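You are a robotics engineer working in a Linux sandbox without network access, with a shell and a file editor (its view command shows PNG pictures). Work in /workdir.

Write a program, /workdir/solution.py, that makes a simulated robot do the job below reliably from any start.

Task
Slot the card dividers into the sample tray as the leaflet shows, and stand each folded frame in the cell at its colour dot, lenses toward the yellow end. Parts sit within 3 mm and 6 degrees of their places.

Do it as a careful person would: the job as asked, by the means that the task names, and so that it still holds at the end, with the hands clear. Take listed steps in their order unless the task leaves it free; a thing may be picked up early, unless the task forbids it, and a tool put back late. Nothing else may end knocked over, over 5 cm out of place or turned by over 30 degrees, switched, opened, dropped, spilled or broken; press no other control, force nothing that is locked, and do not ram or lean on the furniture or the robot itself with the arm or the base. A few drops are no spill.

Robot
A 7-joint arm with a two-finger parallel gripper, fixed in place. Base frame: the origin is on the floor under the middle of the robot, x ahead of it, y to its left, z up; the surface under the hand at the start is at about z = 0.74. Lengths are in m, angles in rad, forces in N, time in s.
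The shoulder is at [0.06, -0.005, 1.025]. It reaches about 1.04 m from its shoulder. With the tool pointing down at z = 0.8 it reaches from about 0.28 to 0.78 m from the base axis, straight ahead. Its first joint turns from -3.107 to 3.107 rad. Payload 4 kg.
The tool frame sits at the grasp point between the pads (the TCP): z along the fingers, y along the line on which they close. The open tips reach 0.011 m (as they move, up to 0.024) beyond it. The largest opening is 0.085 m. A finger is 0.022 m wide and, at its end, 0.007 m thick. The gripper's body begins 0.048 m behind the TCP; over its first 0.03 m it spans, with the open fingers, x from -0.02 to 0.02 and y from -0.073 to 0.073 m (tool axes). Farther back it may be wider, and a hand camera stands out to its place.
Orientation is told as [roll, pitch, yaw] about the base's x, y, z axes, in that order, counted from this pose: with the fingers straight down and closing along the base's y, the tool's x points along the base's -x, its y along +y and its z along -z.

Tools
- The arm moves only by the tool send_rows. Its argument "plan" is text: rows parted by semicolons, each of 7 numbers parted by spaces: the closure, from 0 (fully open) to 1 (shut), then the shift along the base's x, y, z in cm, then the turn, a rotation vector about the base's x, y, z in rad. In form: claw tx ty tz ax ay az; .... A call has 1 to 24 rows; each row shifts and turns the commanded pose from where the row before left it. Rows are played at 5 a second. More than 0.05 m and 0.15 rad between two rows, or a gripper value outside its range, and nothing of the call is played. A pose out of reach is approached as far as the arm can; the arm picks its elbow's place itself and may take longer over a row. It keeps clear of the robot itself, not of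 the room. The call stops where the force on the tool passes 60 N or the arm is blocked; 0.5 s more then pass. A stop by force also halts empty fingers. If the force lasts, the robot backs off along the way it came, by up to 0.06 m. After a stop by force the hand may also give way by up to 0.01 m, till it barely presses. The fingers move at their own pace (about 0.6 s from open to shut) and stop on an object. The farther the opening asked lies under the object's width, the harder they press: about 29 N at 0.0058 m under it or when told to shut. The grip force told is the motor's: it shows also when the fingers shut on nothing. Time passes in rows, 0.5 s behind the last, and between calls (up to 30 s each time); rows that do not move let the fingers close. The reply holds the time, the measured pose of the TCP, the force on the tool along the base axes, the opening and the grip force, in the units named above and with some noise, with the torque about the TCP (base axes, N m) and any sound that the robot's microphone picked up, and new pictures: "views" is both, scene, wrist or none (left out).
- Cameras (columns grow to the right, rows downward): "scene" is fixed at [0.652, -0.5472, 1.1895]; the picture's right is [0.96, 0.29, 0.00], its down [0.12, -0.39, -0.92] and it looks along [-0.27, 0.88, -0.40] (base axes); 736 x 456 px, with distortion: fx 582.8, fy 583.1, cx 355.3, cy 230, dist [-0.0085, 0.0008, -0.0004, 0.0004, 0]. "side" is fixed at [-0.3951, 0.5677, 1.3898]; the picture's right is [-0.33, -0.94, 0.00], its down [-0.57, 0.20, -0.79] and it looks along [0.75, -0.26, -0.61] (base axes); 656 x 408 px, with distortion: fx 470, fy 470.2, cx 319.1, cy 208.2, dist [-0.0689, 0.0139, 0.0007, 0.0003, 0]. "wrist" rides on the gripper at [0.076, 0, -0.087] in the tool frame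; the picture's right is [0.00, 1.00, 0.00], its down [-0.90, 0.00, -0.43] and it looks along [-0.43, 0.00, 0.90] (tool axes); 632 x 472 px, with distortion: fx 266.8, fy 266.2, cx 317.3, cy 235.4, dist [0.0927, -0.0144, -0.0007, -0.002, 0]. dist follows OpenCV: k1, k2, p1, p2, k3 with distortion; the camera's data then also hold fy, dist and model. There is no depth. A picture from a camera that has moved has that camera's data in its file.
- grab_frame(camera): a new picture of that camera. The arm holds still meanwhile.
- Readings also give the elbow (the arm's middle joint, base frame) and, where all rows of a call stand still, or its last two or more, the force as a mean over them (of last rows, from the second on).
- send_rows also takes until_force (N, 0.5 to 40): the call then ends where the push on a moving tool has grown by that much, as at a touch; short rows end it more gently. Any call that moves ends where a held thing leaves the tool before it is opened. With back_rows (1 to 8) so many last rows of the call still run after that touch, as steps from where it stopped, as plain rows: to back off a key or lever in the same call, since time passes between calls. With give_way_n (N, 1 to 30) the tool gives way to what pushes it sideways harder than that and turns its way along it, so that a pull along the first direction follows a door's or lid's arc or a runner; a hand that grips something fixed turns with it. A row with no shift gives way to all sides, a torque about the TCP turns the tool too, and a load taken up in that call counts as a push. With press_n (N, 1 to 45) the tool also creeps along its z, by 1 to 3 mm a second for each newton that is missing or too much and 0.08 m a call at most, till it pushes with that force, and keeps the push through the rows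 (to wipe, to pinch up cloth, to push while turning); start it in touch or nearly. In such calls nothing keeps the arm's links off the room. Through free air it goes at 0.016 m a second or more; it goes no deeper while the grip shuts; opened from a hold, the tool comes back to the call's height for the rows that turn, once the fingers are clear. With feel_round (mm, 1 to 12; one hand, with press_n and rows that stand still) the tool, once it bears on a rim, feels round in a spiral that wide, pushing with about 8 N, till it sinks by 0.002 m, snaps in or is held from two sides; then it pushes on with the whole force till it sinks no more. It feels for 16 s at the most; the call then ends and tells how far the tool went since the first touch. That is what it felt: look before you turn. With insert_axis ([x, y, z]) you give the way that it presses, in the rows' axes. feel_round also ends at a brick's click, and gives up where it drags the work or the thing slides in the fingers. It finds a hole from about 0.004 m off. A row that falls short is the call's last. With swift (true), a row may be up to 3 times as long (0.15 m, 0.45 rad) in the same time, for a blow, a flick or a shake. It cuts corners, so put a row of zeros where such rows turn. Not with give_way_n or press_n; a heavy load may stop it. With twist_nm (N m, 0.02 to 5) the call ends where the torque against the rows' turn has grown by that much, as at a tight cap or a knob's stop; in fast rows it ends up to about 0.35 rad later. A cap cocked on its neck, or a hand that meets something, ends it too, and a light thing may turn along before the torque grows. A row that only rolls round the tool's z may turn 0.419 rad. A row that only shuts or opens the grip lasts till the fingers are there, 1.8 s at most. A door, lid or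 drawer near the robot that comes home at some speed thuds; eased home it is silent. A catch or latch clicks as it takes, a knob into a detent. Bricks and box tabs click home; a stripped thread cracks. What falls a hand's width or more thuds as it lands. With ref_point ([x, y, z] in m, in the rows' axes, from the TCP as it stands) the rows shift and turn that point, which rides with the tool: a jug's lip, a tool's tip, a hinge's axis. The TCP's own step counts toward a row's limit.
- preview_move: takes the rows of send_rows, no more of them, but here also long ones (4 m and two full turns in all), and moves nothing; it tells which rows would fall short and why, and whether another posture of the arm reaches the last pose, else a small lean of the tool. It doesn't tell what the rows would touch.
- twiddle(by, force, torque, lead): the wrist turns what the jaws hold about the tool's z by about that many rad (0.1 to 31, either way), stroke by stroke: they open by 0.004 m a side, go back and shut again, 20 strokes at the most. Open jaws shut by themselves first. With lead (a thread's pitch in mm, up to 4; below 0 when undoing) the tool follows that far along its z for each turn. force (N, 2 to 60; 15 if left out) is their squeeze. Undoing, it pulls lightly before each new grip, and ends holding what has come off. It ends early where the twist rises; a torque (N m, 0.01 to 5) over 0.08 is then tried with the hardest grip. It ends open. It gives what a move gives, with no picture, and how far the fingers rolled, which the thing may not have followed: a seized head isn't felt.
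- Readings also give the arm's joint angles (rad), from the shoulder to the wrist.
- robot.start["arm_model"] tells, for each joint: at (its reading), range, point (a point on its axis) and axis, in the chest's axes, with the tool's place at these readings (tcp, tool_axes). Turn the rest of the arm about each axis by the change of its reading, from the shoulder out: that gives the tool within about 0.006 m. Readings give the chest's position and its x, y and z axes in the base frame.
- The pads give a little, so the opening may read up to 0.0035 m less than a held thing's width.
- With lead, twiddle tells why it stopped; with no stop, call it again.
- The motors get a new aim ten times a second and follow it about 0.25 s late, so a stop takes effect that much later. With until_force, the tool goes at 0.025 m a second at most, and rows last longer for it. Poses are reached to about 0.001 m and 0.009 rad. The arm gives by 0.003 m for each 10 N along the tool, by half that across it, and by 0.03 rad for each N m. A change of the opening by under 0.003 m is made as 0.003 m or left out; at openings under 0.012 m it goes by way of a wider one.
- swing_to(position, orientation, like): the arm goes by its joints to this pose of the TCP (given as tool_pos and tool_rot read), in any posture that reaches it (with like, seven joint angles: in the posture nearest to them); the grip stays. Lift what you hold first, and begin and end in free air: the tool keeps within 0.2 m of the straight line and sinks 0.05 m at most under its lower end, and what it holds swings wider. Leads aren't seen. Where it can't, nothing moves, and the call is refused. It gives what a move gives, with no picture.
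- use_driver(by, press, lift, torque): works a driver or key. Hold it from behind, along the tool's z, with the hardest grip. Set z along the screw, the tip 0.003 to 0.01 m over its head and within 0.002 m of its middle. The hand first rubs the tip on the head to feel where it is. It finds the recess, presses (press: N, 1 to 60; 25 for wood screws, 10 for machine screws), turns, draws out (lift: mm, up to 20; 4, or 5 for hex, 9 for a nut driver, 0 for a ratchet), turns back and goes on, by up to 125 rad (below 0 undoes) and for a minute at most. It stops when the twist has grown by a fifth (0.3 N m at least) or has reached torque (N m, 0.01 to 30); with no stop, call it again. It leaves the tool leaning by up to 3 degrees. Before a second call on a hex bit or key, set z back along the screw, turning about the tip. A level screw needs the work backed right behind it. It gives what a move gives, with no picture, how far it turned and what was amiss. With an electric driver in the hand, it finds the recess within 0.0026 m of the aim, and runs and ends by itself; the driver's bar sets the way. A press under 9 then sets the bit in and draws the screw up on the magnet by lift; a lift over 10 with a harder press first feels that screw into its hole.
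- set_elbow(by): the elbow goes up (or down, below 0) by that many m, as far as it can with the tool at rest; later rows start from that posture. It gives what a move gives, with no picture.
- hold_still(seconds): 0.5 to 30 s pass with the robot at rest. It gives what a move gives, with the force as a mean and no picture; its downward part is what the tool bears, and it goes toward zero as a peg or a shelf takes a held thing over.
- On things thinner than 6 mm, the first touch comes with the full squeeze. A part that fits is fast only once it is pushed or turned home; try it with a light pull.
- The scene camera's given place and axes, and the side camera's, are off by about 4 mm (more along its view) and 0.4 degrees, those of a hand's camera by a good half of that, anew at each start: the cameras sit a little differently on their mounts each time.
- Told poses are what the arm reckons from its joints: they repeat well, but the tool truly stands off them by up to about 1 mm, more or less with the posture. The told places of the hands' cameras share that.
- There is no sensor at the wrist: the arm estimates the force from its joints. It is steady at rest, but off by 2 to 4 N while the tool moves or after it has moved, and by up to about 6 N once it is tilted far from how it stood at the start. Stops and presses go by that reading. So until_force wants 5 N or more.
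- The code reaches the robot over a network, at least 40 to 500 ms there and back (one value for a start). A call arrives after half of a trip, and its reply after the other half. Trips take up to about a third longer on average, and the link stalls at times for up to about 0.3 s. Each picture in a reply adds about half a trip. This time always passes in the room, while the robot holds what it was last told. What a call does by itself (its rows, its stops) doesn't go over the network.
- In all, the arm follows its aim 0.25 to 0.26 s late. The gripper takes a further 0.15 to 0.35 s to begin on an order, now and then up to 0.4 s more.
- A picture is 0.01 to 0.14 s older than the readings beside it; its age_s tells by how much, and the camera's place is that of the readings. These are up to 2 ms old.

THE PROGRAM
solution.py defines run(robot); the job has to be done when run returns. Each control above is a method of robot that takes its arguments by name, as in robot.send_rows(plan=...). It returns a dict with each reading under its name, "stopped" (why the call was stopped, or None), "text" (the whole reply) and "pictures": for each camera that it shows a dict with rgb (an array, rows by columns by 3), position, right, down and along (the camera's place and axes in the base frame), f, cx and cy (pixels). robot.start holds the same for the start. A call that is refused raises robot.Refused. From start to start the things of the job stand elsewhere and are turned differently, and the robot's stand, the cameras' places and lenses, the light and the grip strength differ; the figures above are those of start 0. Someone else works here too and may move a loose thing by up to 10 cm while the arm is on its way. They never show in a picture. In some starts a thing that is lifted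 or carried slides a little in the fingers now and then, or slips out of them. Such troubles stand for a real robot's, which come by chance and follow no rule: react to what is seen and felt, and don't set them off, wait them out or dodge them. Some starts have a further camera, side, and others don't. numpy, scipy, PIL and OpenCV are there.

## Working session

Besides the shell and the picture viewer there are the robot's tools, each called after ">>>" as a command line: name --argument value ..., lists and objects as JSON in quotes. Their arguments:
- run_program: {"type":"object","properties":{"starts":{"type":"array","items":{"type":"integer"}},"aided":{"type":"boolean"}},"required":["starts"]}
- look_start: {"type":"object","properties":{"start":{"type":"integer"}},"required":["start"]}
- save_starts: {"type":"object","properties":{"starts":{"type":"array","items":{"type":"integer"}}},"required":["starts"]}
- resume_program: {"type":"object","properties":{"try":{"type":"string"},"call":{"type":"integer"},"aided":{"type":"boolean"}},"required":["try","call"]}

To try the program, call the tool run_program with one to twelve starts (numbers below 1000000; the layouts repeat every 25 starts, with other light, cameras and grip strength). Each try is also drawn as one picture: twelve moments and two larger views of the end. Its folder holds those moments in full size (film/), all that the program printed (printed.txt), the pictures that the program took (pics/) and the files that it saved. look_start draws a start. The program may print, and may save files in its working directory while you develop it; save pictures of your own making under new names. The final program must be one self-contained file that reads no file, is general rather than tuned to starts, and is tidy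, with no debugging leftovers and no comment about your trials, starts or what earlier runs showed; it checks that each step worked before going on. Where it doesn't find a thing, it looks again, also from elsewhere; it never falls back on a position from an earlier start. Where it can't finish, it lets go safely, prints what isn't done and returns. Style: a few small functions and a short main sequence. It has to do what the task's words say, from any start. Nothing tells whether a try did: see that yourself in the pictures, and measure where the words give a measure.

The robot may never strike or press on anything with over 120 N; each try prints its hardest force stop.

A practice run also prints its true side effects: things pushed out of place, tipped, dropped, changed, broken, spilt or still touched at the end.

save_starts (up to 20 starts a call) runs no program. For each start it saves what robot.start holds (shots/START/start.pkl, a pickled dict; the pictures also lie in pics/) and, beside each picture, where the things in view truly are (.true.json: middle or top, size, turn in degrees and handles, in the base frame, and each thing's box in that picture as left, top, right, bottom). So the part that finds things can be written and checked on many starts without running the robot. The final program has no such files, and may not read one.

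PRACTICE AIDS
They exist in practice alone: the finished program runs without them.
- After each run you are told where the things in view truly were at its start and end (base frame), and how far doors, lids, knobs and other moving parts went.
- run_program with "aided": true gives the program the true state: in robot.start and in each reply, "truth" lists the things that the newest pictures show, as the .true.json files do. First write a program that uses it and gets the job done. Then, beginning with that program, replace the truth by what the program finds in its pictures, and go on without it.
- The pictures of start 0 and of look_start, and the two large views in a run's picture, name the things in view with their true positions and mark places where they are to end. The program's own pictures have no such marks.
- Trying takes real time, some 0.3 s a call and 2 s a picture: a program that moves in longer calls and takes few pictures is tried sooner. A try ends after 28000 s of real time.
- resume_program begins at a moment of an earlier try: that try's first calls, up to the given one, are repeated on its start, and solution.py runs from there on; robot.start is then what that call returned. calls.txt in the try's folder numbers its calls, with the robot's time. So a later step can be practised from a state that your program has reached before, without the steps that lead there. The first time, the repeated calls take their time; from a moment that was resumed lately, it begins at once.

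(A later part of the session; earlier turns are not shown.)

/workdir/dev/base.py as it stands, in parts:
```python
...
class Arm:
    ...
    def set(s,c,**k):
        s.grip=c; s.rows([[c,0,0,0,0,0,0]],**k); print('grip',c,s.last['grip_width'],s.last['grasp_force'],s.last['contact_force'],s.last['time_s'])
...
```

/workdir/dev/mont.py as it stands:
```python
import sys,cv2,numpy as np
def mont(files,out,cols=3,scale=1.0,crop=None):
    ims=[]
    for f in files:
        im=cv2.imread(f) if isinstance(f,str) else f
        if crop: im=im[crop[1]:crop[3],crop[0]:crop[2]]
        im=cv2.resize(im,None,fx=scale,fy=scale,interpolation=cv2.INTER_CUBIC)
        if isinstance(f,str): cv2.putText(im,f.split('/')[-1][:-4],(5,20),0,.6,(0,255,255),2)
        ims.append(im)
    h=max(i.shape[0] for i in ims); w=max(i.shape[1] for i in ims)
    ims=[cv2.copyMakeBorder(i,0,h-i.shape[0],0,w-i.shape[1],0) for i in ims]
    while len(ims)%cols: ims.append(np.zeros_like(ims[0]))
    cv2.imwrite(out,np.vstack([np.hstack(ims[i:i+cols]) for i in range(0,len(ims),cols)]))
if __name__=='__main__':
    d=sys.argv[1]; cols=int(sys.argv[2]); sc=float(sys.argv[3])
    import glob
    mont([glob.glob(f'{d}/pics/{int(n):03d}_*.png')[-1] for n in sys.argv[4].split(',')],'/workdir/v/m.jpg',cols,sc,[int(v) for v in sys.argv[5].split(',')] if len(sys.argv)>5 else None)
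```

View /workdir/v/m.jpg

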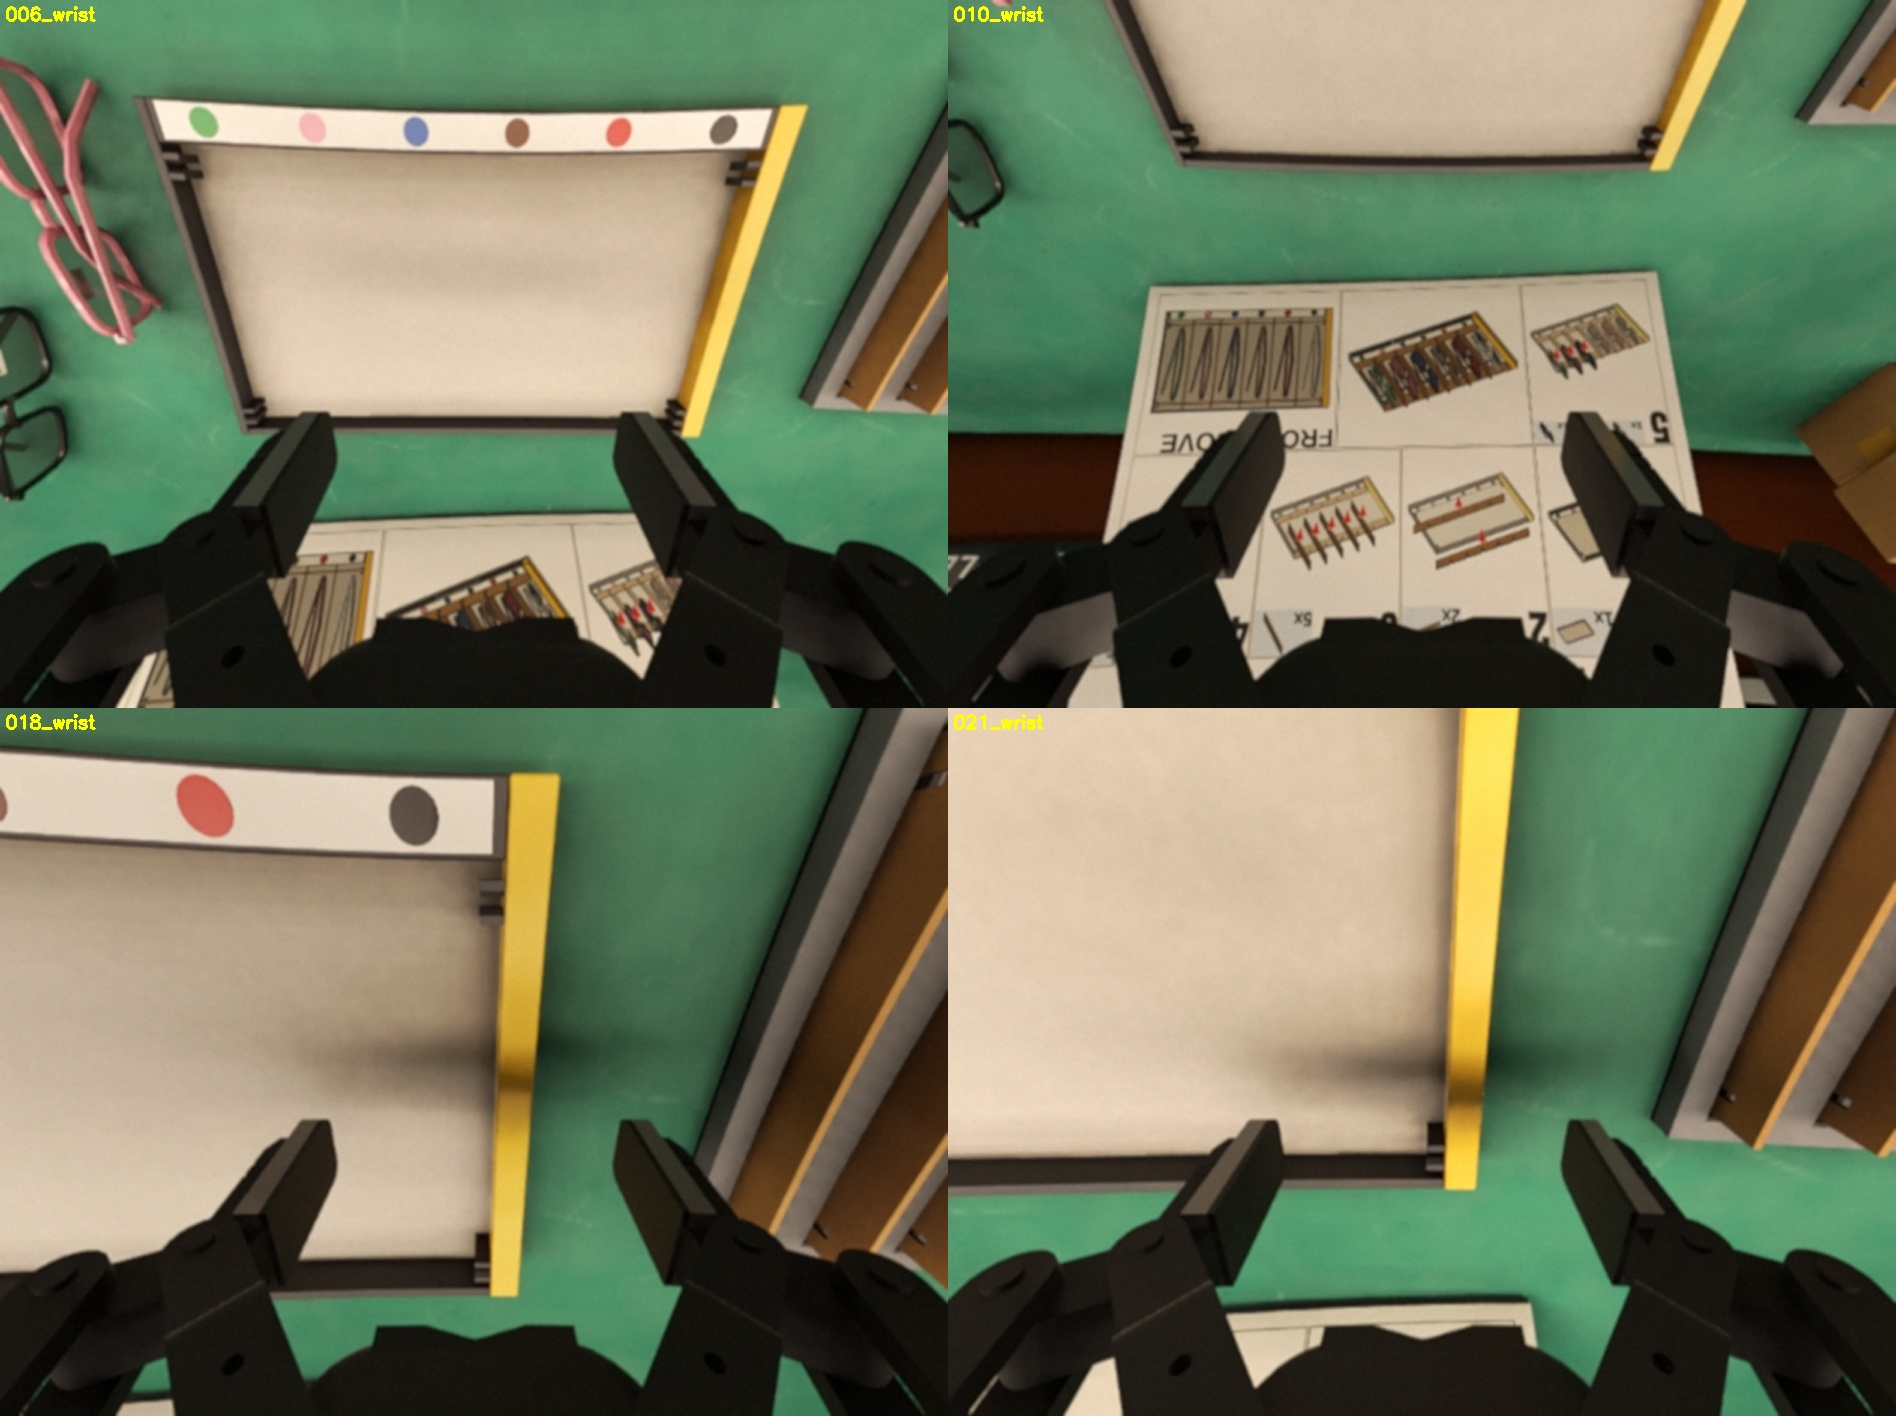

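```bash
cd /workdir; python3 dev/mont.py runs/003_start0 3 1.0 42,44,65,67,71,73,76,78,83,85,87,90; cp v/m.jpg v/m1.jpg;  python3 dev/mont.py runs/003_start0 3 1.0 94,96,99,101,112,120
```

```text
(no output)
```

View /workdir/v/m1.jpg

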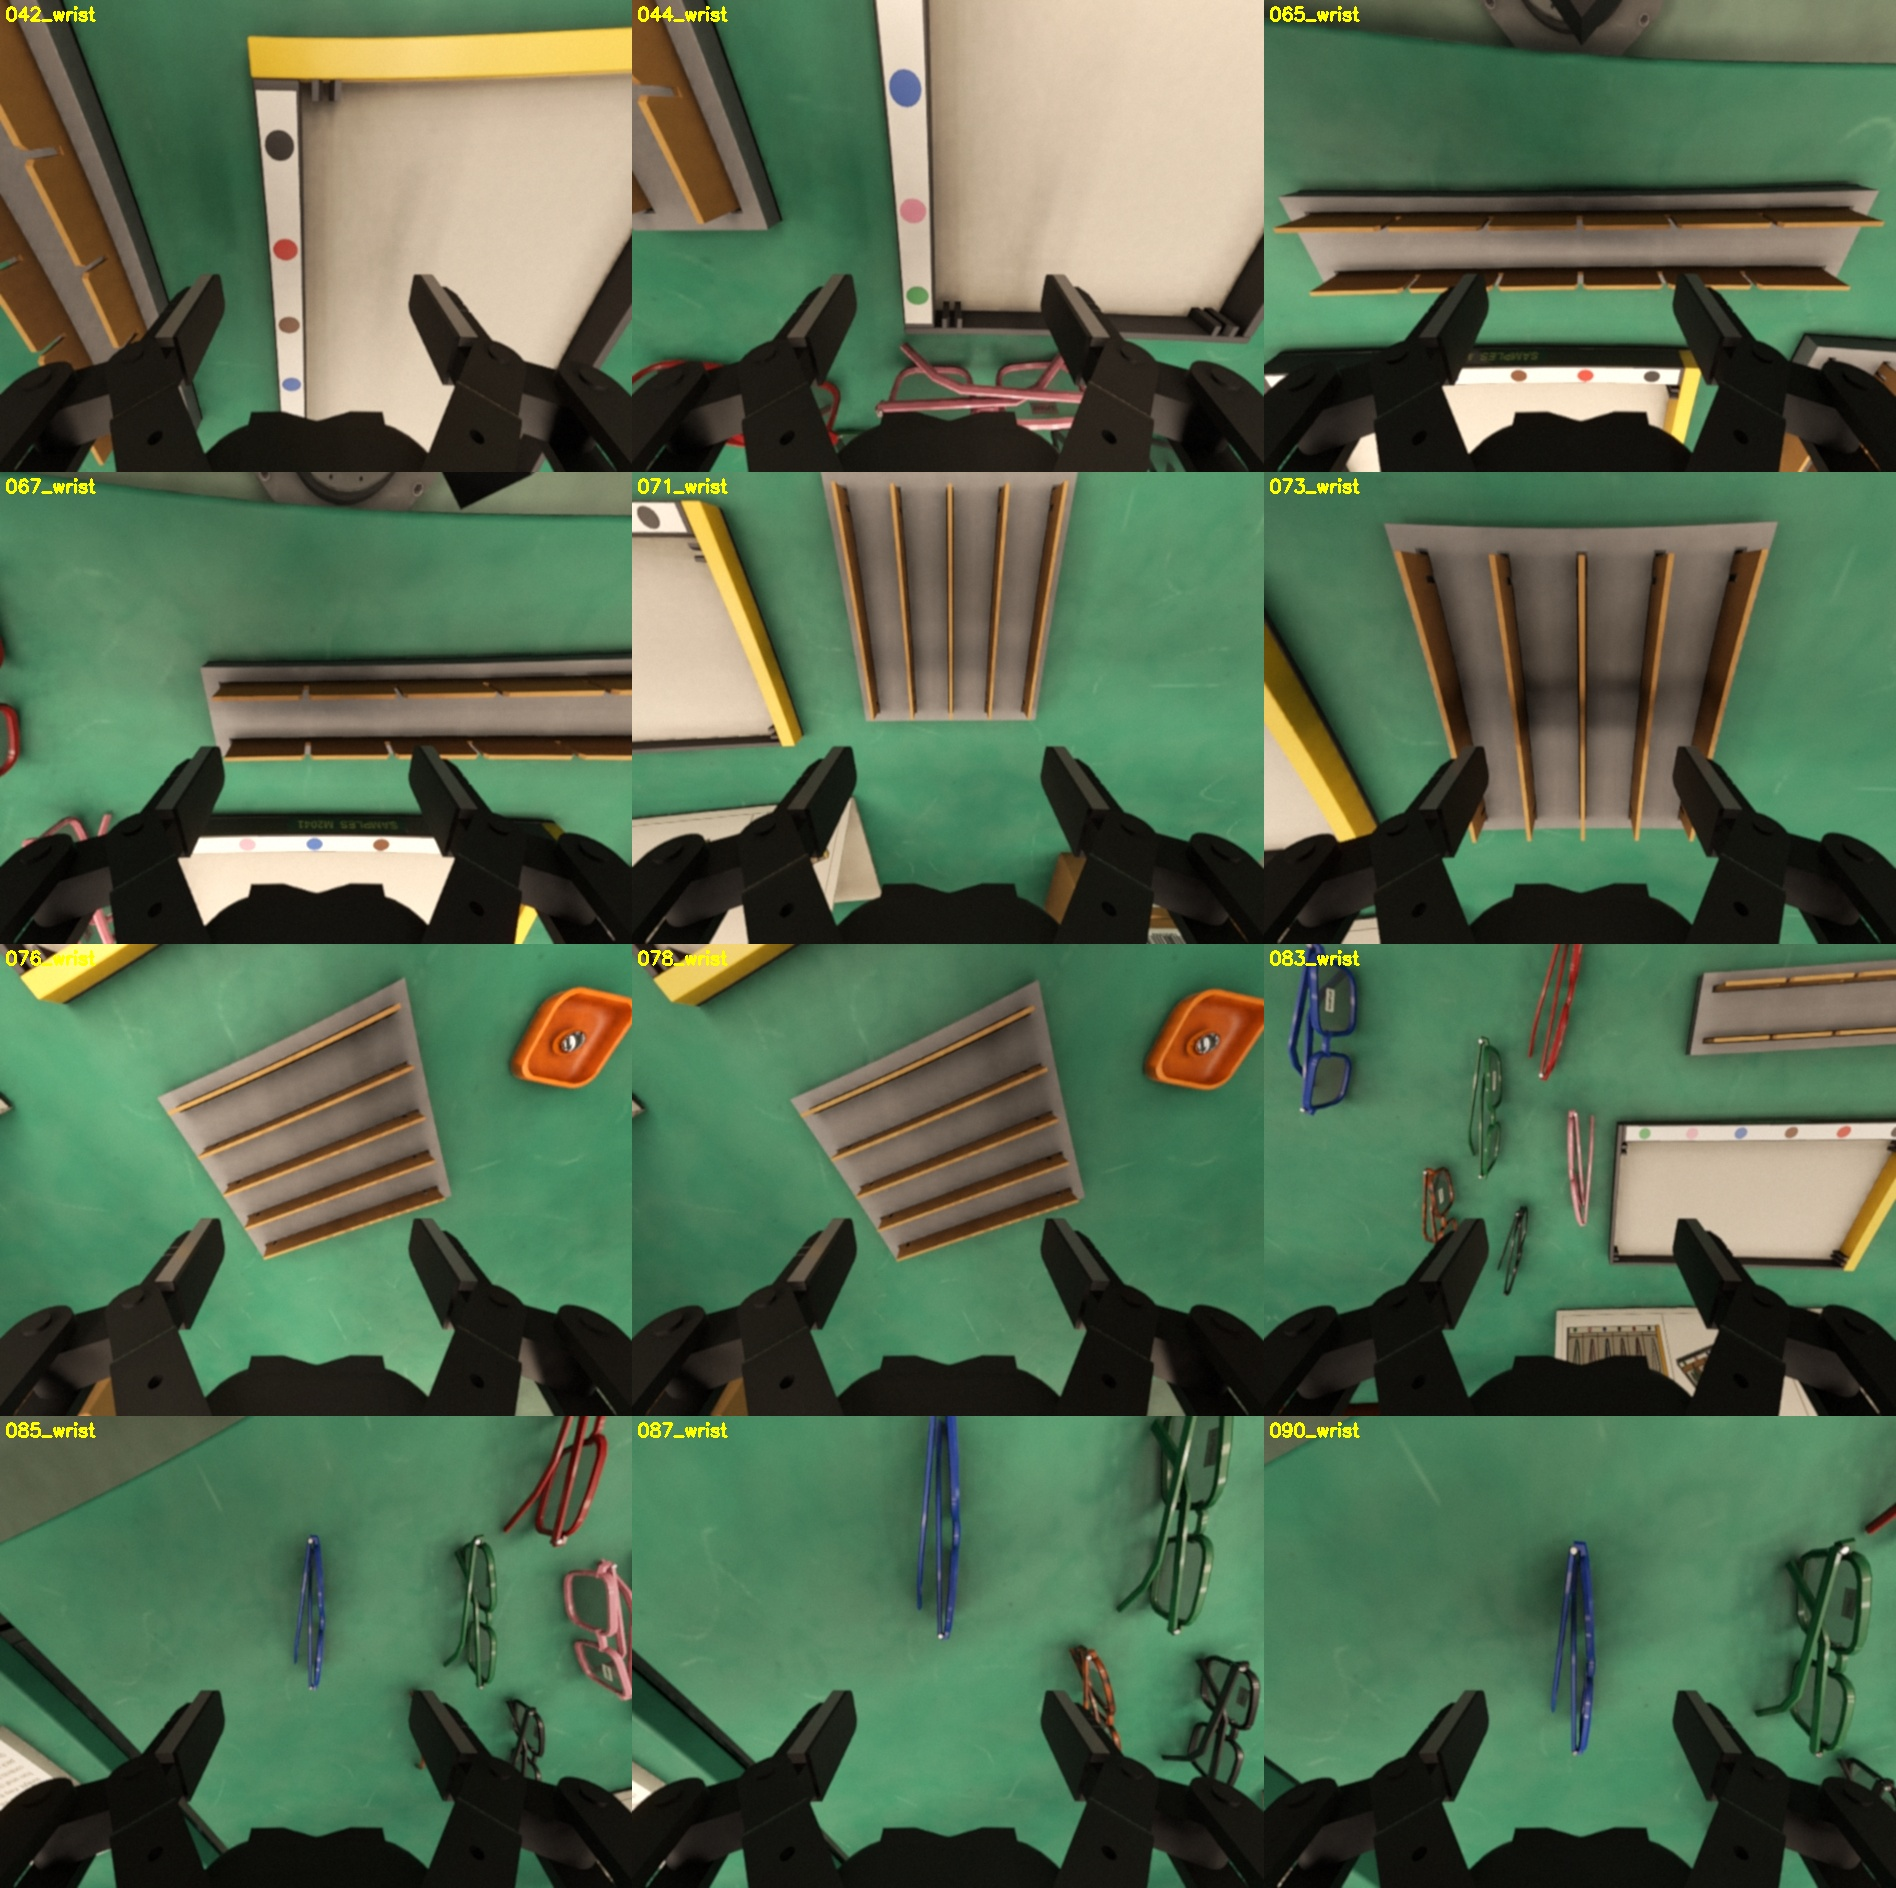

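View /workdir/v/m.jpg

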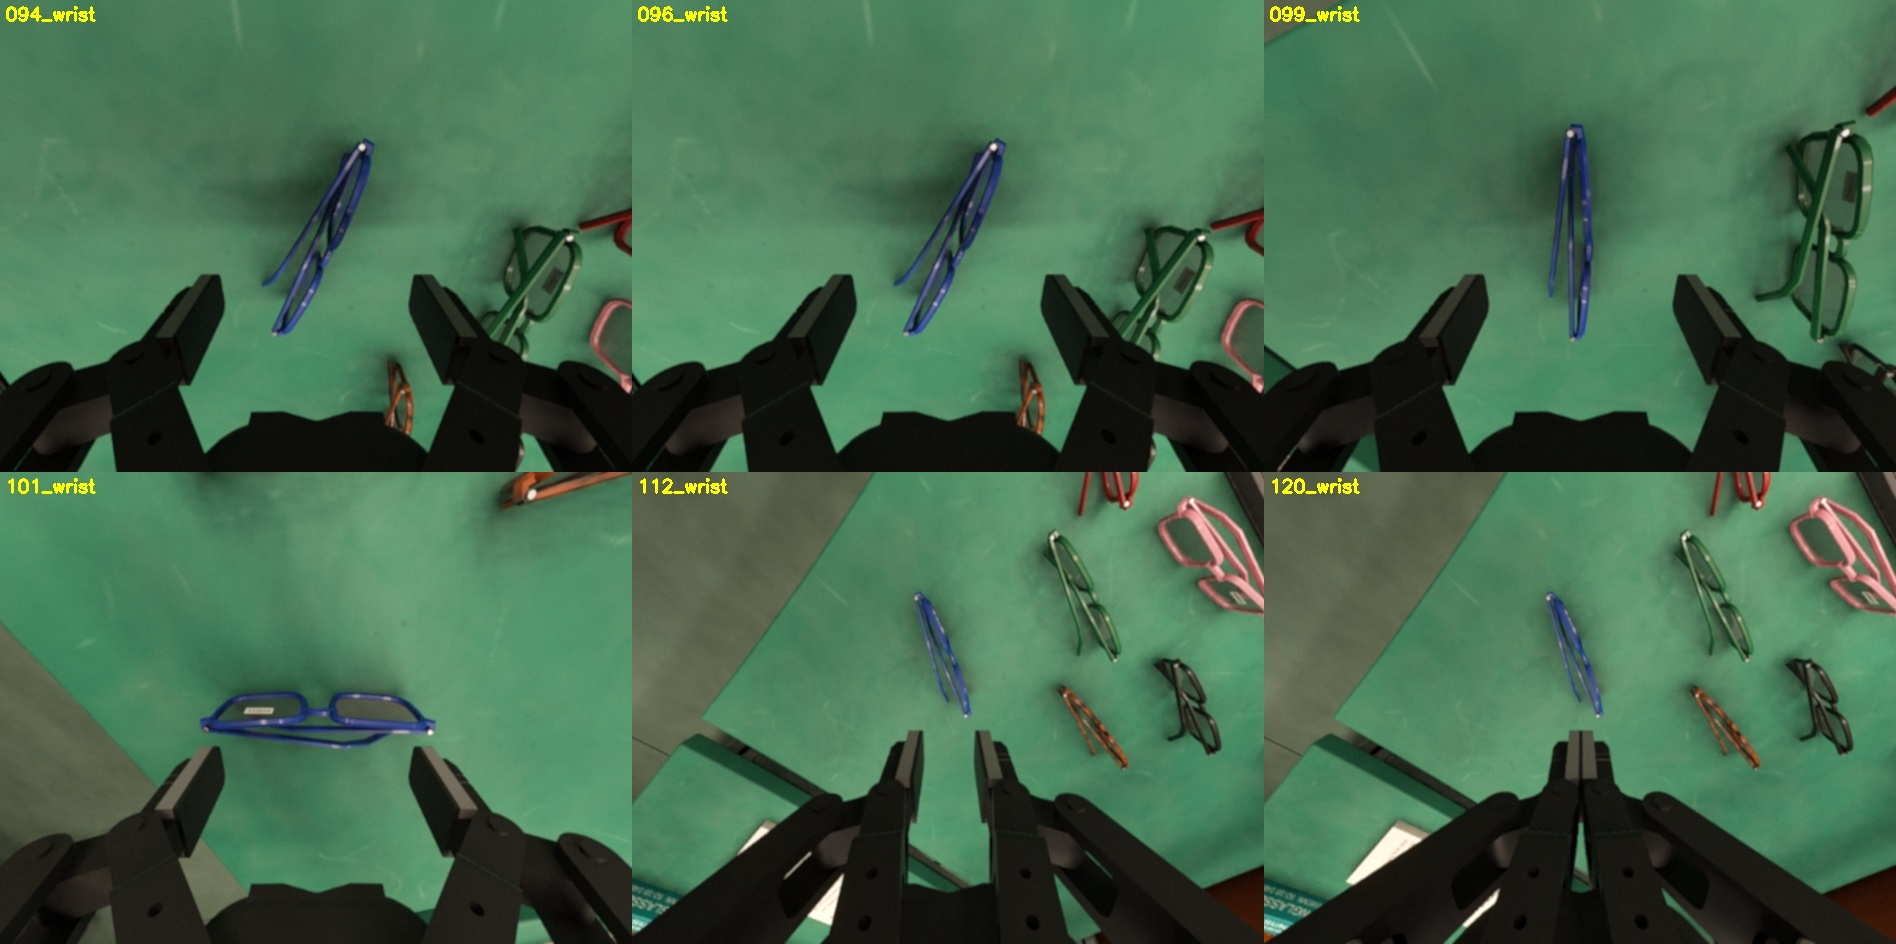

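View /workdir/runs/003_start0/film.png

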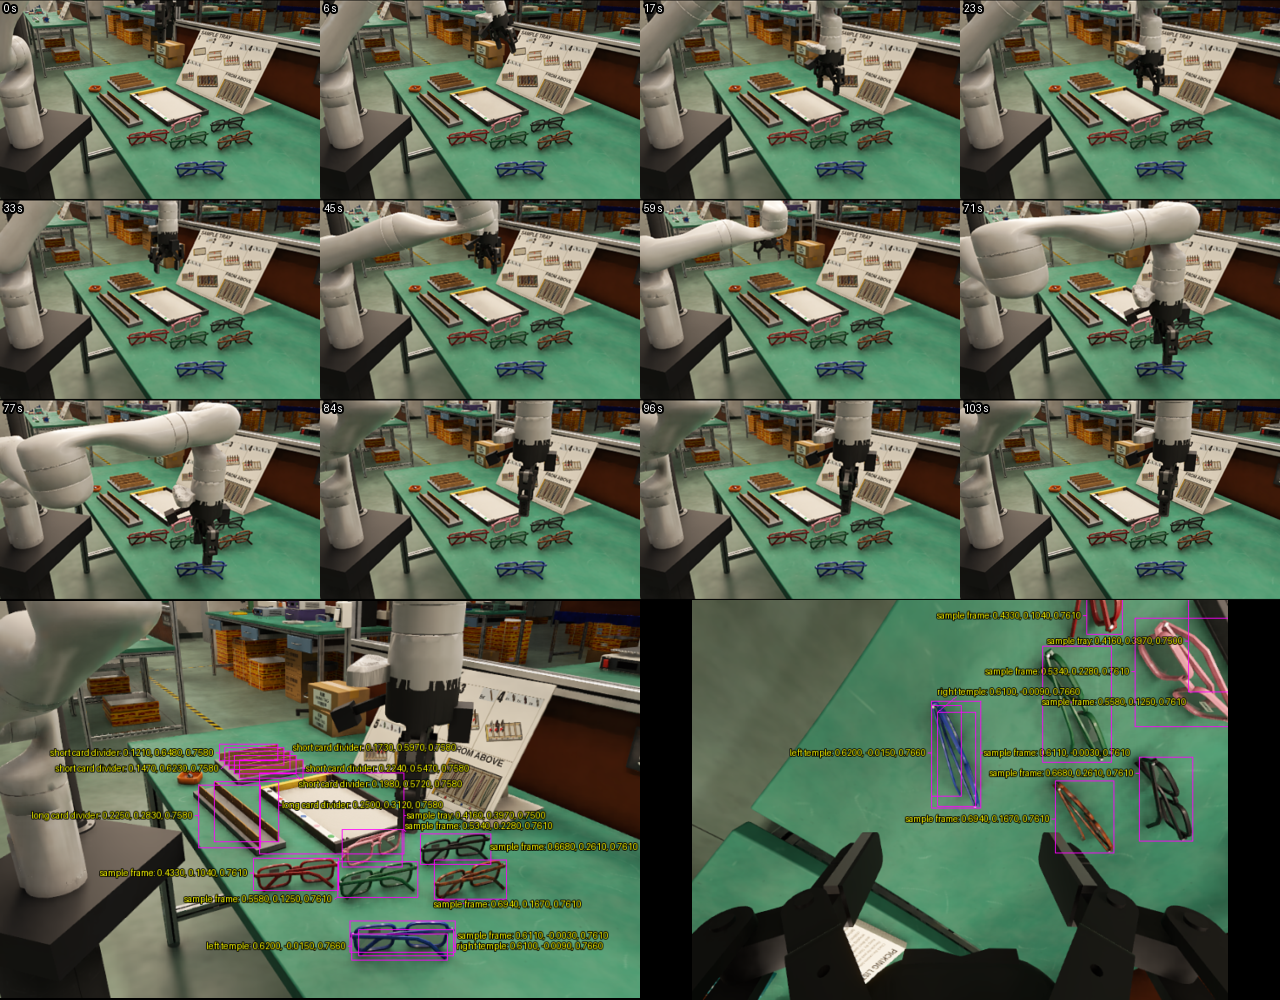

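```bash
cd /workdir; ls runs/003_start0/film; python3 -c "
import pickle,numpy as np
L=pickle.load(open('runs/003_start0/log.pkl','rb'))
for e in L[:3]+L[-3:]:
    print(e[0][:50],e[1],{k:v for k,v in e[2].items() if k not in('pictures','text','truth')})
print(L[1][2]['text']); print({k:v for k,v in L[1][2]['pictures']['wrist'].items() if k!='rgb'})
names=set()
for e in L:
    for t in e[2].get('truth',[]):
        if t['name'] not in names: print(t); names.add(t['name'])
"; python3 - <<'EOF'
import pickle,numpy as np
for s in range(25):
    d=pickle.load(open(f'/workdir/shots/{s}/start.pkl','rb'))
    p=d['pictures']['wrist']
    print(s,p['rgb'].shape,p['f'],p['fy'],p['cx'],p['cy'],p['dist'],np.round(p['position']-d['tool_pos'],4),p['along'],d['joint angles'])
EOF
```

```text
00_0s.png
01_6s.png
02_17s.png
03_23s.png
04_33s.png
05_45s.png
06_59s.png
07_71s.png
08_77s.png
09_84s.png
10_96s.png
11_103s.png
0.00000 -1.13290 3.15176 -1.03833 -0.00014 0.00031 {} {'stopped': None, 'time_s': 1.8, 'tool_pos': [0.3961, 0.3743, 0.9998], 'tool_rot': [-0.002, 0.003, 0.838], 'contact_force': [-0.3, -1.4, 0.1], 'torque': [0.12, 0.0, 0.14], 'grip_width': 0.0851, 'grasp_force': 0.0, 'joint angles': [0.414, 0.613, -0.764, 1.326, 0.421, 1.367, 2.81], 'elbow': [0.2811, 0.089, 1.3711], "joints allow a turn about the tool's z of": [6.283, -0.698], 'chest position': [-0.0, 0.0001, 1.025], 'chest axes': [[1.0, 0.0001, 0.0], [-0.0001, 1.0, 0.0], [0.0, 0.0, 1.0]]}
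grab wrist {'stopped': None, 'taken': ''}
grab scene {'stopped': None, 'taken': ''}
0.70000 0.00000 0.00000 0.00000 0.00000 0.00000 0. {} {'stopped': None, 'time_s': 100.9, 'tool_pos': [0.6111, -0.0025, 0.9493], 'tool_rot': [0.005, -0.007, -0.002], 'contact_force': [-0.2, -0.3, 0.1], 'mean force': [-0.24, -0.34, 0.1], 'torque': [0.12, -0.26, -0.01], 'grip_width': 0.0259, 'grasp_force': 0.0, 'joint angles': [-0.55, 1.173, -1.641, 1.236, 1.213, 1.751, 2.407], 'elbow': [0.3821, -0.212, 1.1942], "joints allow a turn about the tool's z of": [6.283, -0.698], 'chest position': [-0.0, 0.0001, 1.025], 'chest axes': [[1.0, 0.0, 0.0], [0.0, 1.0, 0.0], [0.0, 0.0, 1.0]]}
grab wrist {'stopped': None, 'taken': ''}
0.00000 0.00000 0.00000 0.00000 0.00000 0.00000 0. {} {'stopped': None, 'time_s': 102.7, 'tool_pos': [0.6111, -0.0026, 0.9493], 'tool_rot': [0.005, -0.007, -0.002], 'contact_force': [-0.2, -0.3, 0.1], 'mean force': [-0.25, -0.34, 0.11], 'torque': [0.13, -0.26, 0.0], 'grip_width': 0.0851, 'grasp_force': 0.0, 'joint angles': [-0.55, 1.173, -1.641, 1.236, 1.213, 1.751, 2.407], 'elbow': [0.3821, -0.212, 1.1942], "joints allow a turn about the tool's z of": [6.283, -0.698], 'chest position': [-0.0, 0.0001, 1.025], 'chest axes': [[1.0, 0.0, 0.0], [0.0, 1.0, 0.0], [0.0, 0.0, 1.0]]}
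taken
{'position': array([0.3458, 0.3184, 1.0864]), 'right': array([-0.7451,  0.6669, -0.0014]), 'down': array([0.6026, 0.6741, 0.427 ]), 'along': array([ 0.2857,  0.3174, -0.9043]), 'f': 266.8, 'cx': 317.3, 'cy': 235.4, 'fy': 266.2, 'dist': array([ 0.0927, -0.0144, -0.0007, -0.002 ,  0.    ]), 'model': 'radial', 'age_s': 0.039}
{'name': 'sample tray', 'centre': [0.416, 0.397, 0.75], 'size': [0.312, 0.192, 0.02], 'yaw': -42.0, 'tilt': 0, 'foot_top_z': [0.74, 0.76]}
{'name': 'long card divider', 'centre': [0.225, 0.283, 0.758], 'size': [0.294, 0.002, 0.028], 'yaw': -41.0, 'tilt': 0, 'foot_top_z': [0.744, 0.772]}
{'name': 'short card divider', 'centre': [0.121, 0.648, 0.758], 'size': [0.168, 0.002, 0.028], 'yaw': 45.0, 'tilt': 0, 'foot_top_z': [0.744, 0.772]}
{'name': 'sample frame', 'centre': [0.668, 0.261, 0.761], 'size': [0.137, 0.013, 0.043], 'yaw': -145.0, 'tilt': 0, 'foot_top_z': [0.74, 0.783]}
{'name': 'left temple', 'centre': [0.52, 0.235, 0.766], 'handles': [[0.52, 0.235, 0.772]], 'moves': 'turns', 'axis': [0.0, 0.0, -1.0], 'pivot': [0.57, 0.284, 0.772], 'now': 8.0, 'shut_open': [8.0, 90.0]}
{'name': 'right temple', 'centre': [0.532, 0.234, 0.766], 'handles': [[0.532, 0.235, 0.772]], 'moves': 'turns', 'axis': [0.0, 0.0, 1.0], 'pivot': [0.489, 0.179, 0.772], 'now': 0.0, 'shut_open': [0.0, 90.0]}
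{'name': 'leaflet', 'centre': [0.622, 0.598, 0.873], 'size': [0.42, 0.193, 0.265], 'yaw': -40.0, 'tilt': 0, 'foot_top_z': [0.74, 1.005]}
{'name': 'short divider holder', 'centre': [0.173, 0.597, 0.746], 'size': [0.17, 0.19, 0.013], 'yaw': -45.0, 'tilt': 0, 'foot_top_z': [0.74, 0.753]}
{'name': 'long divider holder', 'centre': [0.237, 0.297, 0.746], 'size': [0.316, 0.06, 0.013], 'yaw': -41.0, 'tilt': 0, 'foot_top_z': [0.74, 0.753]}
{'name': 'steel test ball', 'centre': [0.045, 0.461, 0.752], 'size': [0.016, 0.016, 0.016], 'yaw': -80.0, 'tilt': 0, 'foot_top_z': [0.744, 0.76]}
0 (472, 632, 3) 266.8 266.2 317.3 235.4 [ 0.0927 -0.0144 -0.0007 -0.002   0.    ] [-0.0758 -0.0002  0.0864] [ 4.322e-01  8.000e-04 -9.018e-01] [0.042, 0.382, -0.579, 1.396, 0.209, 1.422, 2.524]
1 (472, 632, 3) 266.8 266.2 317.3 235.4 [ 0.0927 -0.0144 -0.0007 -0.002   0.    ] [-0.0756  0.0003  0.086 ] [ 0.4304 -0.0011 -0.9027] [0.763, 0.286, -0.052, 1.606, 0.017, 1.251, 2.323]
2 (472, 632, 3) 266.8 266.2 317.3 235.4 [ 0.0927 -0.0144 -0.0007 -0.002   0.    ] [-0.0756  0.0001  0.0863] [ 4.317e-01 -6.000e-04 -9.020e-01] [-0.675, 0.408, -1.241, 1.609, 0.391, 1.407, 2.536]
3 (472, 632, 3) 266.8 266.2 317.3 235.4 [ 0.0927 -0.0144 -0.0007 -0.002   0.    ] [-0.0757 -0.0002  0.0864] [ 4.314e-01 -7.000e-04 -9.021e-01] [0.412, 0.539, 0.77, 1.489, -0.384, 1.267, -2.738]
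4 (472, 632, 3) 266.8 266.2 317.3 235.4 [ 0.0927 -0.0144 -0.0007 -0.002   0.    ] [-0.0753 -0.0001  0.0861] [ 4.298e-01  8.000e-04 -9.029e-01] [0.742, 0.499, -0.024, 1.405, 0.012, 1.237, 2.375]
5 (472, 632, 3) 266.8 266.2 317.3 235.4 [ 0.0927 -0.0144 -0.0007 -0.002   0.    ] [-0.0754 -0.0001  0.0862] [ 4.293e-01 -3.000e-04 -9.032e-01] [-0.49, 0.621, -0.92, 1.415, 0.496, 1.346, 2.693]
6 (472, 632, 3) 266.8 266.2 317.3 235.4 [ 0.0927 -0.0144 -0.0007 -0.002   0.    ] [-0.0754  0.0002  0.0863] [ 4.309e-01  4.000e-04 -9.024e-01] [-0.503, 0.56, -0.993, 1.595, 0.489, 1.255, 2.566]
7 (472, 632, 3) 266.8 266.2 317.3 235.4 [ 0.0927 -0.0144 -0.0007 -0.002   0.    ] [-0.0759 -0.0003  0.0865] [ 0.4304  0.0026 -0.9027] [0.984, 0.302, 0.0, 1.587, 0.0, 1.253, 2.159]
8 (472, 632, 3) 266.8 266.2 317.3 235.4 [ 0.0927 -0.0144 -0.0007 -0.002   0.    ] [-0.0756 -0.0003  0.0864] [ 0.4301  0.0019 -0.9028] [0.75, 0.353, -0.045, 1.52, 0.016, 1.269, 2.344]
9 (472, 632, 3) 266.8 266.2 317.3 235.4 [ 0.0927 -0.0144 -0.0007 -0.002   0.    ] [-0.0758 -0.0007  0.0859] [ 0.4306  0.0052 -0.9026] [-0.593, 0.744, -1.616, 1.573, 0.744, 1.597, 2.131]
10 (472, 632, 3) 266.8 266.2 317.3 235.4 [ 0.0927 -0.0144 -0.0007 -0.002   0.    ] [-0.0757 -0.0001  0.086 ] [ 4.305e-01 -3.000e-04 -9.026e-01] [2.147, -0.764, 1.388, 1.566, 0.756, 1.7, 2.435]
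11 (472, 632, 3) 266.8 266.2 317.3 235.4 [ 0.0927 -0.0144 -0.0007 -0.002   0.    ] [-0.0756  0.0001  0.0858] [ 4.314e-01  7.000e-04 -9.022e-01] [1.04, 0.335, -0.017, 1.642, 0.005, 1.164, 2.084]
12 (472, 632, 3) 266.8 266.2 317.3 235.4 [ 0.0927 -0.0144 -0.0007 -0.002   0.    ] [-0.0758 -0.0004  0.0861] [ 0.4313  0.0017 -0.9023] [1.44, 0.335, 0.014, 1.428, -0.005, 1.377, 1.716]
13 (472, 632, 3) 266.8 266.2 317.3 235.4 [ 0.0927 -0.0144 -0.0007 -0.002   0.    ] [-0.0757  0.0004  0.0864] [ 4.299e-01 -2.000e-04 -9.028e-01] [0.401, 0.468, -0.295, 1.285, 0.134, 1.408, 2.452]
14 (472, 632, 3) 266.8 266.2 317.3 235.4 [ 0.0927 -0.0144 -0.0007 -0.002   0.    ] [-0.0755 -0.0001  0.0861] [ 0.4286  0.0022 -0.9034] [1.522, 0.363, -0.038, 1.445, 0.012, 1.332, 1.58]
15 (472, 632, 3) 266.8 266.2 317.3 235.4 [ 0.0927 -0.0144 -0.0007 -0.002   0.    ] [-0.0755 -0.0003  0.0863] [ 4.311e-01  8.000e-04 -9.023e-01] [1.354, 0.342, -0.079, 1.45, 0.026, 1.349, 1.709]
16 (472, 632, 3) 266.8 266.2 317.3 235.4 [ 0.0927 -0.0144 -0.0007 -0.002   0.    ] [-0.0758 -0.0002  0.0861] [ 4.310e-01 -4.000e-04 -9.023e-01] [0.984, 0.351, 0.007, 1.466, 0.0, 1.323, 2.164]
17 (472, 632, 3) 266.8 266.2 317.3 235.4 [ 0.0927 -0.0144 -0.0007 -0.002   0.    ] [-0.076  -0.0001  0.0862] [ 0.4306  0.0014 -0.9026] [-0.613, 0.393, -1.072, 1.503, 0.346, 1.449, 2.674]
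18 (472, 632, 3) 266.8 266.2 317.3 235.4 [ 0.0927 -0.0144 -0.0007 -0.002   0.    ] [-0.0754  0.0005  0.0863] [ 4.303e-01 -1.000e-04 -9.026e-01] [1.672, 0.407, -0.054, 1.482, 0.023, 1.255, 1.412]
19 (472, 632, 3) 266.8 266.2 317.3 235.4 [ 0.0927 -0.0144 -0.0007 -0.002   0.    ] [-0.0757  0.0001  0.0862] [ 0.431   0.0018 -0.9023] [-0.319, 0.328, -0.932, 1.625, 0.271, 1.323, 2.489]
20 (472, 632, 3) 266.8 266.2 317.3 235.4 [ 0.0927 -0.0144 -0.0007 -0.002   0.    ] [-0.0758  0.0003  0.0864] [ 4.307e-01  7.000e-04 -9.025e-01] [0.302, 0.501, 0.682, 1.436, -0.318, 1.316, -2.74]
21 (472, 632, 3) 266.8 266.2 317.3 235.4 [ 0.0927 -0.0144 -0.0007 -0.002   0.    ] [-0.0762 -0.0001  0.0862] [ 0.4301  0.0012 -0.9028] [1.328, 0.335, -0.031, 1.485, 0.01, 1.319, 1.78]
22 (472, 632, 3) 266.8 266.2 317.3 235.4 [ 0.0927 -0.0144 -0.0007 -0.002   0.    ] [-0.0758 -0.0002  0.0862] [ 0.429   0.0018 -0.9033] [0.794, 0.482, -0.04, 1.372, 0.019, 1.286, 2.307]
23 (472, 632, 3) 266.8 266.2 317.3 235.4 [ 0.0927 -0.0144 -0.0007 -0.002   0.    ] [-0.0756  0.0003  0.0862] [ 0.4294  0.001  -0.9031] [1.18, 0.295, -0.005, 1.712, 0.002, 1.136, 1.957]
24 (472, 632, 3) 266.8 266.2 317.3 235.4 [ 0.0927 -0.0144 -0.0007 -0.002   0.    ] [-0.076   0.0003  0.0862] [ 0.4312  0.0011 -0.9022] [0.4, 0.513, -0.346, 1.41, 0.176, 1.248, 2.382]
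```

```bash
cd /workdir; cat > dev/lay.py <<'EOF'
import json,pickle,numpy as np
def things(s):
    T={}
    for c in ['scene','side','wrist']:
        for t in json.load(open(f'/workdir/shots/{s}/pics/000_{c}.true.json'))['things']:
            T[(t['name'],tuple(t['centre']))]=t
    return list(T.values())
if __name__=='__main__':
  for s in range(25):
    T=things(s)
    def f(t):
        d=np.array(t['centre'][:2])-[.06,0]; rad=np.degrees(np.arctan2(d[1],d[0]))
        return '%.2f/%4d'%(np.linalg.norm(d),(t['yaw']-rad+180)%360-180)
    fr=[t for t in T if t['name']=='sample frame']
    md=min(np.linalg.norm(np.subtract(a['centre'],b['centre'])) for a in fr for b in fr if a is not b)
    print(s,'tray',[f(t) for t in T if t['name']=='sample tray'][0],'L',[f(t) for t in T if t['name']=='long card divider'][0],'S',max(f(t) for t in T if t['name']=='short card divider'),'F',' '.join(f(t) for t in fr),'%.3f'%md)
EOF
python3 dev/lay.py; cat runs/003_start0/pics/006_wrist.json
```

```text
0 tray 0.53/ -90 L 0.33/-100 S 0.65/ -39 F 0.66/-168 0.39/-163 0.66/-152 0.55/-157 0.53/  26 0.51/-156 0.098
1 tray 0.58/ -99 L 0.36/ -87 S 0.71/  13 F 0.69/-154 0.48/  40 0.78/ 106 0.71/ -34 0.68/  10 0.56/-137 0.065
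2 tray 0.64/ -80 L 0.43/ -88 S 0.68/ -29 F 0.77/-168 0.58/-150 0.82/  55 0.67/ 169 0.75/  39 0.61/-137 0.072
3 tray 0.57/-100 L 0.36/ -82 S 0.67/ -62 F 0.72/  27 0.50/  41 0.75/ -34 0.63/-151 0.72/  10 0.57/-146 0.072
4 tray 0.51/ -91 L 0.28/ -81 S 0.64/ -13 F 0.62/-155 0.43/-131 0.73/ 179 0.66/-120 0.59/-158 0.49/-147 0.067
5 tray 0.47/ -90 L 0.29/ -82 S 0.66/ -68 F 0.74/  15 0.42/-142 0.71/-130 0.61/ 106 0.55/  23 0.47/-125 0.079
6 tray 0.50/ -81 L 0.28/ -78 S 0.57/ -24 F 0.56/-141 0.47/  24 0.86/ -41 0.65/-110 0.66/   3 0.61/  36 0.072
7 tray 0.53/-112 L 0.28/ -83 S 0.72/ -41 F 0.71/ 178 0.39/-143 0.78/-141 0.55/-116 0.53/  18 0.44/-155 0.084
8 tray 0.57/ -77 L 0.36/ -69 S 0.63/ -30 F 0.79/-156 0.54/  38 0.82/ -16 0.73/  47 0.68/-126 0.65/-178 0.106
9 tray 0.50/ -92 L 0.27/ -95 S 0.67/ -31 F 0.60/  70 0.41/-155 0.68/-131 0.53/  17 0.57/-161 0.45/  50 0.086
10 tray 0.50/ -84 L 0.29/ -99 S 0.66/ -48 F 0.69/-155 0.42/-110 0.82/ -83 0.67/ 124 0.68/-140 0.56/-121 0.083
11 tray 0.57/ -98 L 0.35/ -91 S 0.64/ -36 F 0.69/  44 0.49/-134 0.85/ 166 0.63/-153 0.62/  23 0.56/  55 0.076
12 tray 0.57/ -92 L 0.34/ -91 S 0.64/ -36 F 0.68/  26 0.49/-169 0.76/-158 0.71/-128 0.65/  -6 0.54/ -37 0.089
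13 tray 0.59/ -88 L 0.37/-117 S 0.77/ -44 F 0.68/  85 0.42/-163 0.71/-128 0.51/-179 0.62/  -5 0.44/-146 0.043
14 tray 0.61/-114 L 0.36/-109 S 0.74/ -51 F 0.62/-155 0.44/-177 0.79/ 104 0.54/  11 0.69/-137 0.47/-163 0.090
15 tray 0.53/ -86 L 0.33/ -99 S 0.69/ -50 F 0.61/  16 0.47/-161 0.76/  81 0.61/ -73 0.72/  74 0.52/-149 0.079
16 tray 0.54/ -99 L 0.35/ -87 S 0.63/ -10 F 0.65/-160 0.47/-146 0.69/ 173 0.60/ 103 0.67/ 178 0.50/  72 0.121
17 tray 0.52/ -76 L 0.29/ -89 S 0.67/ -40 F 0.71/-147 0.47/  53 0.78/  28 0.61/ -77 0.67/  39 0.56/-157 0.087
18 tray 0.55/ -98 L 0.35/-102 S 0.73/ -55 F 0.77/-172 0.44/  17 0.67/ 107 0.65/  -1 0.64/   0 0.55/   9 0.113
19 tray 0.70/ -95 L 0.48/ -77 S 0.70/ -30 F 0.75/-146 0.60/  27 0.84/ -33 0.69/ -34 0.76/  17 0.63/  55 0.076
20 tray 0.59/ -73 L 0.32/ -79 S 0.61/  18 F 0.70/-140 0.51/-155 0.84/-164 0.75/ -98 0.77/  23 0.57/-129 0.065
21 tray 0.61/-113 L 0.40/ -97 S 0.75/ -51 F 0.73/-160 0.55/-152 0.76/ -40 0.57/-158 0.71/ 153 0.57/-161 0.049
22 tray 0.50/ -93 L 0.32/-108 S 0.64/ -20 F 0.57/  33 0.38/-146 0.77/  15 0.65/  96 0.59/  19 0.47/ 165 0.092
23 tray 0.64/ -87 L 0.41/-102 S 0.72/ -24 F 0.81/ -42 0.47/-163 0.77/  20 0.59/ -90 0.65/  30 0.48/-158 0.062
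24 tray 0.57/-111 L 0.34/ -84 S 0.75/ -28 F 0.65/-167 0.46/-155 0.65/ 113 0.60/  58 0.64/  15 0.51/-160 0.050
{"position": [0.3649, 0.3406, 0.986], "right": [-0.7446, 0.6676, 0.0019], "down": [0.6028, 0.6712, 0.4314], "along": [0.2867, 0.3223, -0.9022], "f": 266.8, "cx": 317.3, "cy": 235.4, "fy": 266.2, "dist": [0.0927, -0.0144, -0.0007, -0.002, 0], "model": "radial", "age_s": 0.02}
```

```bash
cd /workdir; cat > dev/cam.py <<'EOF'
import numpy as np, cv2, json, glob
from scipy.spatial.transform import Rotation as Rot
def Rz(a): return Rot.from_rotvec([0,0,a]).as_matrix()
def load(path):
    j=json.load(open(path[:-4]+'.json')); j={k:(np.array(v) if isinstance(v,list) else v) for k,v in j.items()}
    j['rgb']=cv2.imread(path)[:,:,::-1].copy(); return j
def pic(run,n,cam='wrist'): return load(f'{run}/pics/{n:03d}_{cam}.png')
def pose(p,m=None):
    R=np.array([p['right'],p['down'],p['along']]).T; u,_,v=np.linalg.svd(R); R=u@v; t=np.array(p['position'])
    if m is not None: t=t+R@m[:3]; R=R@Rot.from_rotvec(m[3:6]).as_matrix()
    return R,t
def proj(p,P,m=None):
    R,t=pose(p,m); Q=(P-t)@R; x=Q[...,0]/Q[...,2]; y=Q[...,1]/Q[...,2]; k1,k2,p1,p2,k3=p['dist']
    r2=x*x+y*y; g=1+k1*r2+k2*r2*r2
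    xd=x*g+2*p1*x*y+p2*(r2+2*x*x); yd=y*g+p1*(r2+2*y*y)+2*p2*x*y
    uv=np.stack([p['f']*xd+p['cx'],p['fy']*yd+p['cy']],-1)
    uv[(Q[...,2]<0.01)|(r2>3)]=-1e3
    return uv
def rect(p,o,ex,ey,xr,yr,res,m=None):
    X,Y=np.meshgrid(np.arange(xr[0],xr[1],res),np.arange(yr[1],yr[0],-res))
    uv=proj(p,o+X[...,None]*ex+Y[...,None]*ey,m).astype(np.float32)
    return cv2.remap(p['rgb'],uv[...,0],uv[...,1],cv2.INTER_CUBIC)[:,:,::-1].copy()
def grid(im,xr,yr,res,step=0.01):
    for x in np.arange(np.ceil(xr[0]/step)*step,xr[1],step):
        u=int(round((x-xr[0])/res)); cv2.line(im,(u,0),(u,8),(255,0,255),1); cv2.putText(im,'%d'%round(x*1000),(u-10,20),0,.35,(255,0,255),1)
        for y in np.arange(np.ceil(yr[0]/step)*step,yr[1],step):
            v=int(round((yr[1]-y)/res)); cv2.circle(im,(u,v),1,(255,0,255),-1)
    for y in np.arange(np.ceil(yr[0]/step)*step,yr[1],step):
        v=int(round((yr[1]-y)/res)); cv2.putText(im,'%d'%round(y*1000),(0,v+3),0,.35,(255,0,255),1)
    return im
EOF
cd dev; python3 - <<'EOF'
from cam import *
from mont import mont
import pickle
L=pickle.load(open('../runs/003_start0/log.pkl','rb'))
M=[];last=None
for e in L:
    if e[0]!='grab': last=e[2]
    elif e[1]=='wrist':
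        R,t=pose(e[2]['pictures']['wrist']); Rt=Rot.from_euler('xyz',last['tool_rot']).as_matrix()@np.diag([-1.,1,-1])
        M.append(np.r_[Rt.T@(t-last['tool_pos']),(Rt.T@R)[:,2],(Rt.T@R)[:,0]])
M=np.array(M); print(M.mean(0).round(5),M.std(0).round(5))
run='../runs/003_start0'; T=Rz(np.radians(-42)); o=np.array([.416,.397,.76])
a=grid(rect(pic(run,6),o,T[:,0],T[:,1],(-.17,.17),(-.11,.11),.00025),(-.17,.17),(-.11,.11),.00025)
b=[grid(rect(pic(run,n),o,T[:,0],T[:,1],xr,yr,.0001),xr,yr,.0001,.005) for n,xr,yr in [(42,(-.16,-.115),(-.1,-.055)),(44,(.115,.16),(-.1,-.055)),(21,(-.16,-.115),(.055,.1))]]
b=np.hstack(b); b=cv2.resize(b,(a.shape[1],b.shape[0]*a.shape[1]//b.shape[1]))
cv2.imwrite('../v/m.jpg',np.vstack([a,b]))
EOF
```

```text
[ 7.5720e-02 -1.4000e-04 -8.6450e-02 -4.3079e-01  3.0000e-05  9.0245e-01
  6.6000e-04  1.0000e+00  2.8000e-04] [0.00026 0.00027 0.0003  0.00084 0.00136 0.0004  0.00089 0.      0.00125]
```

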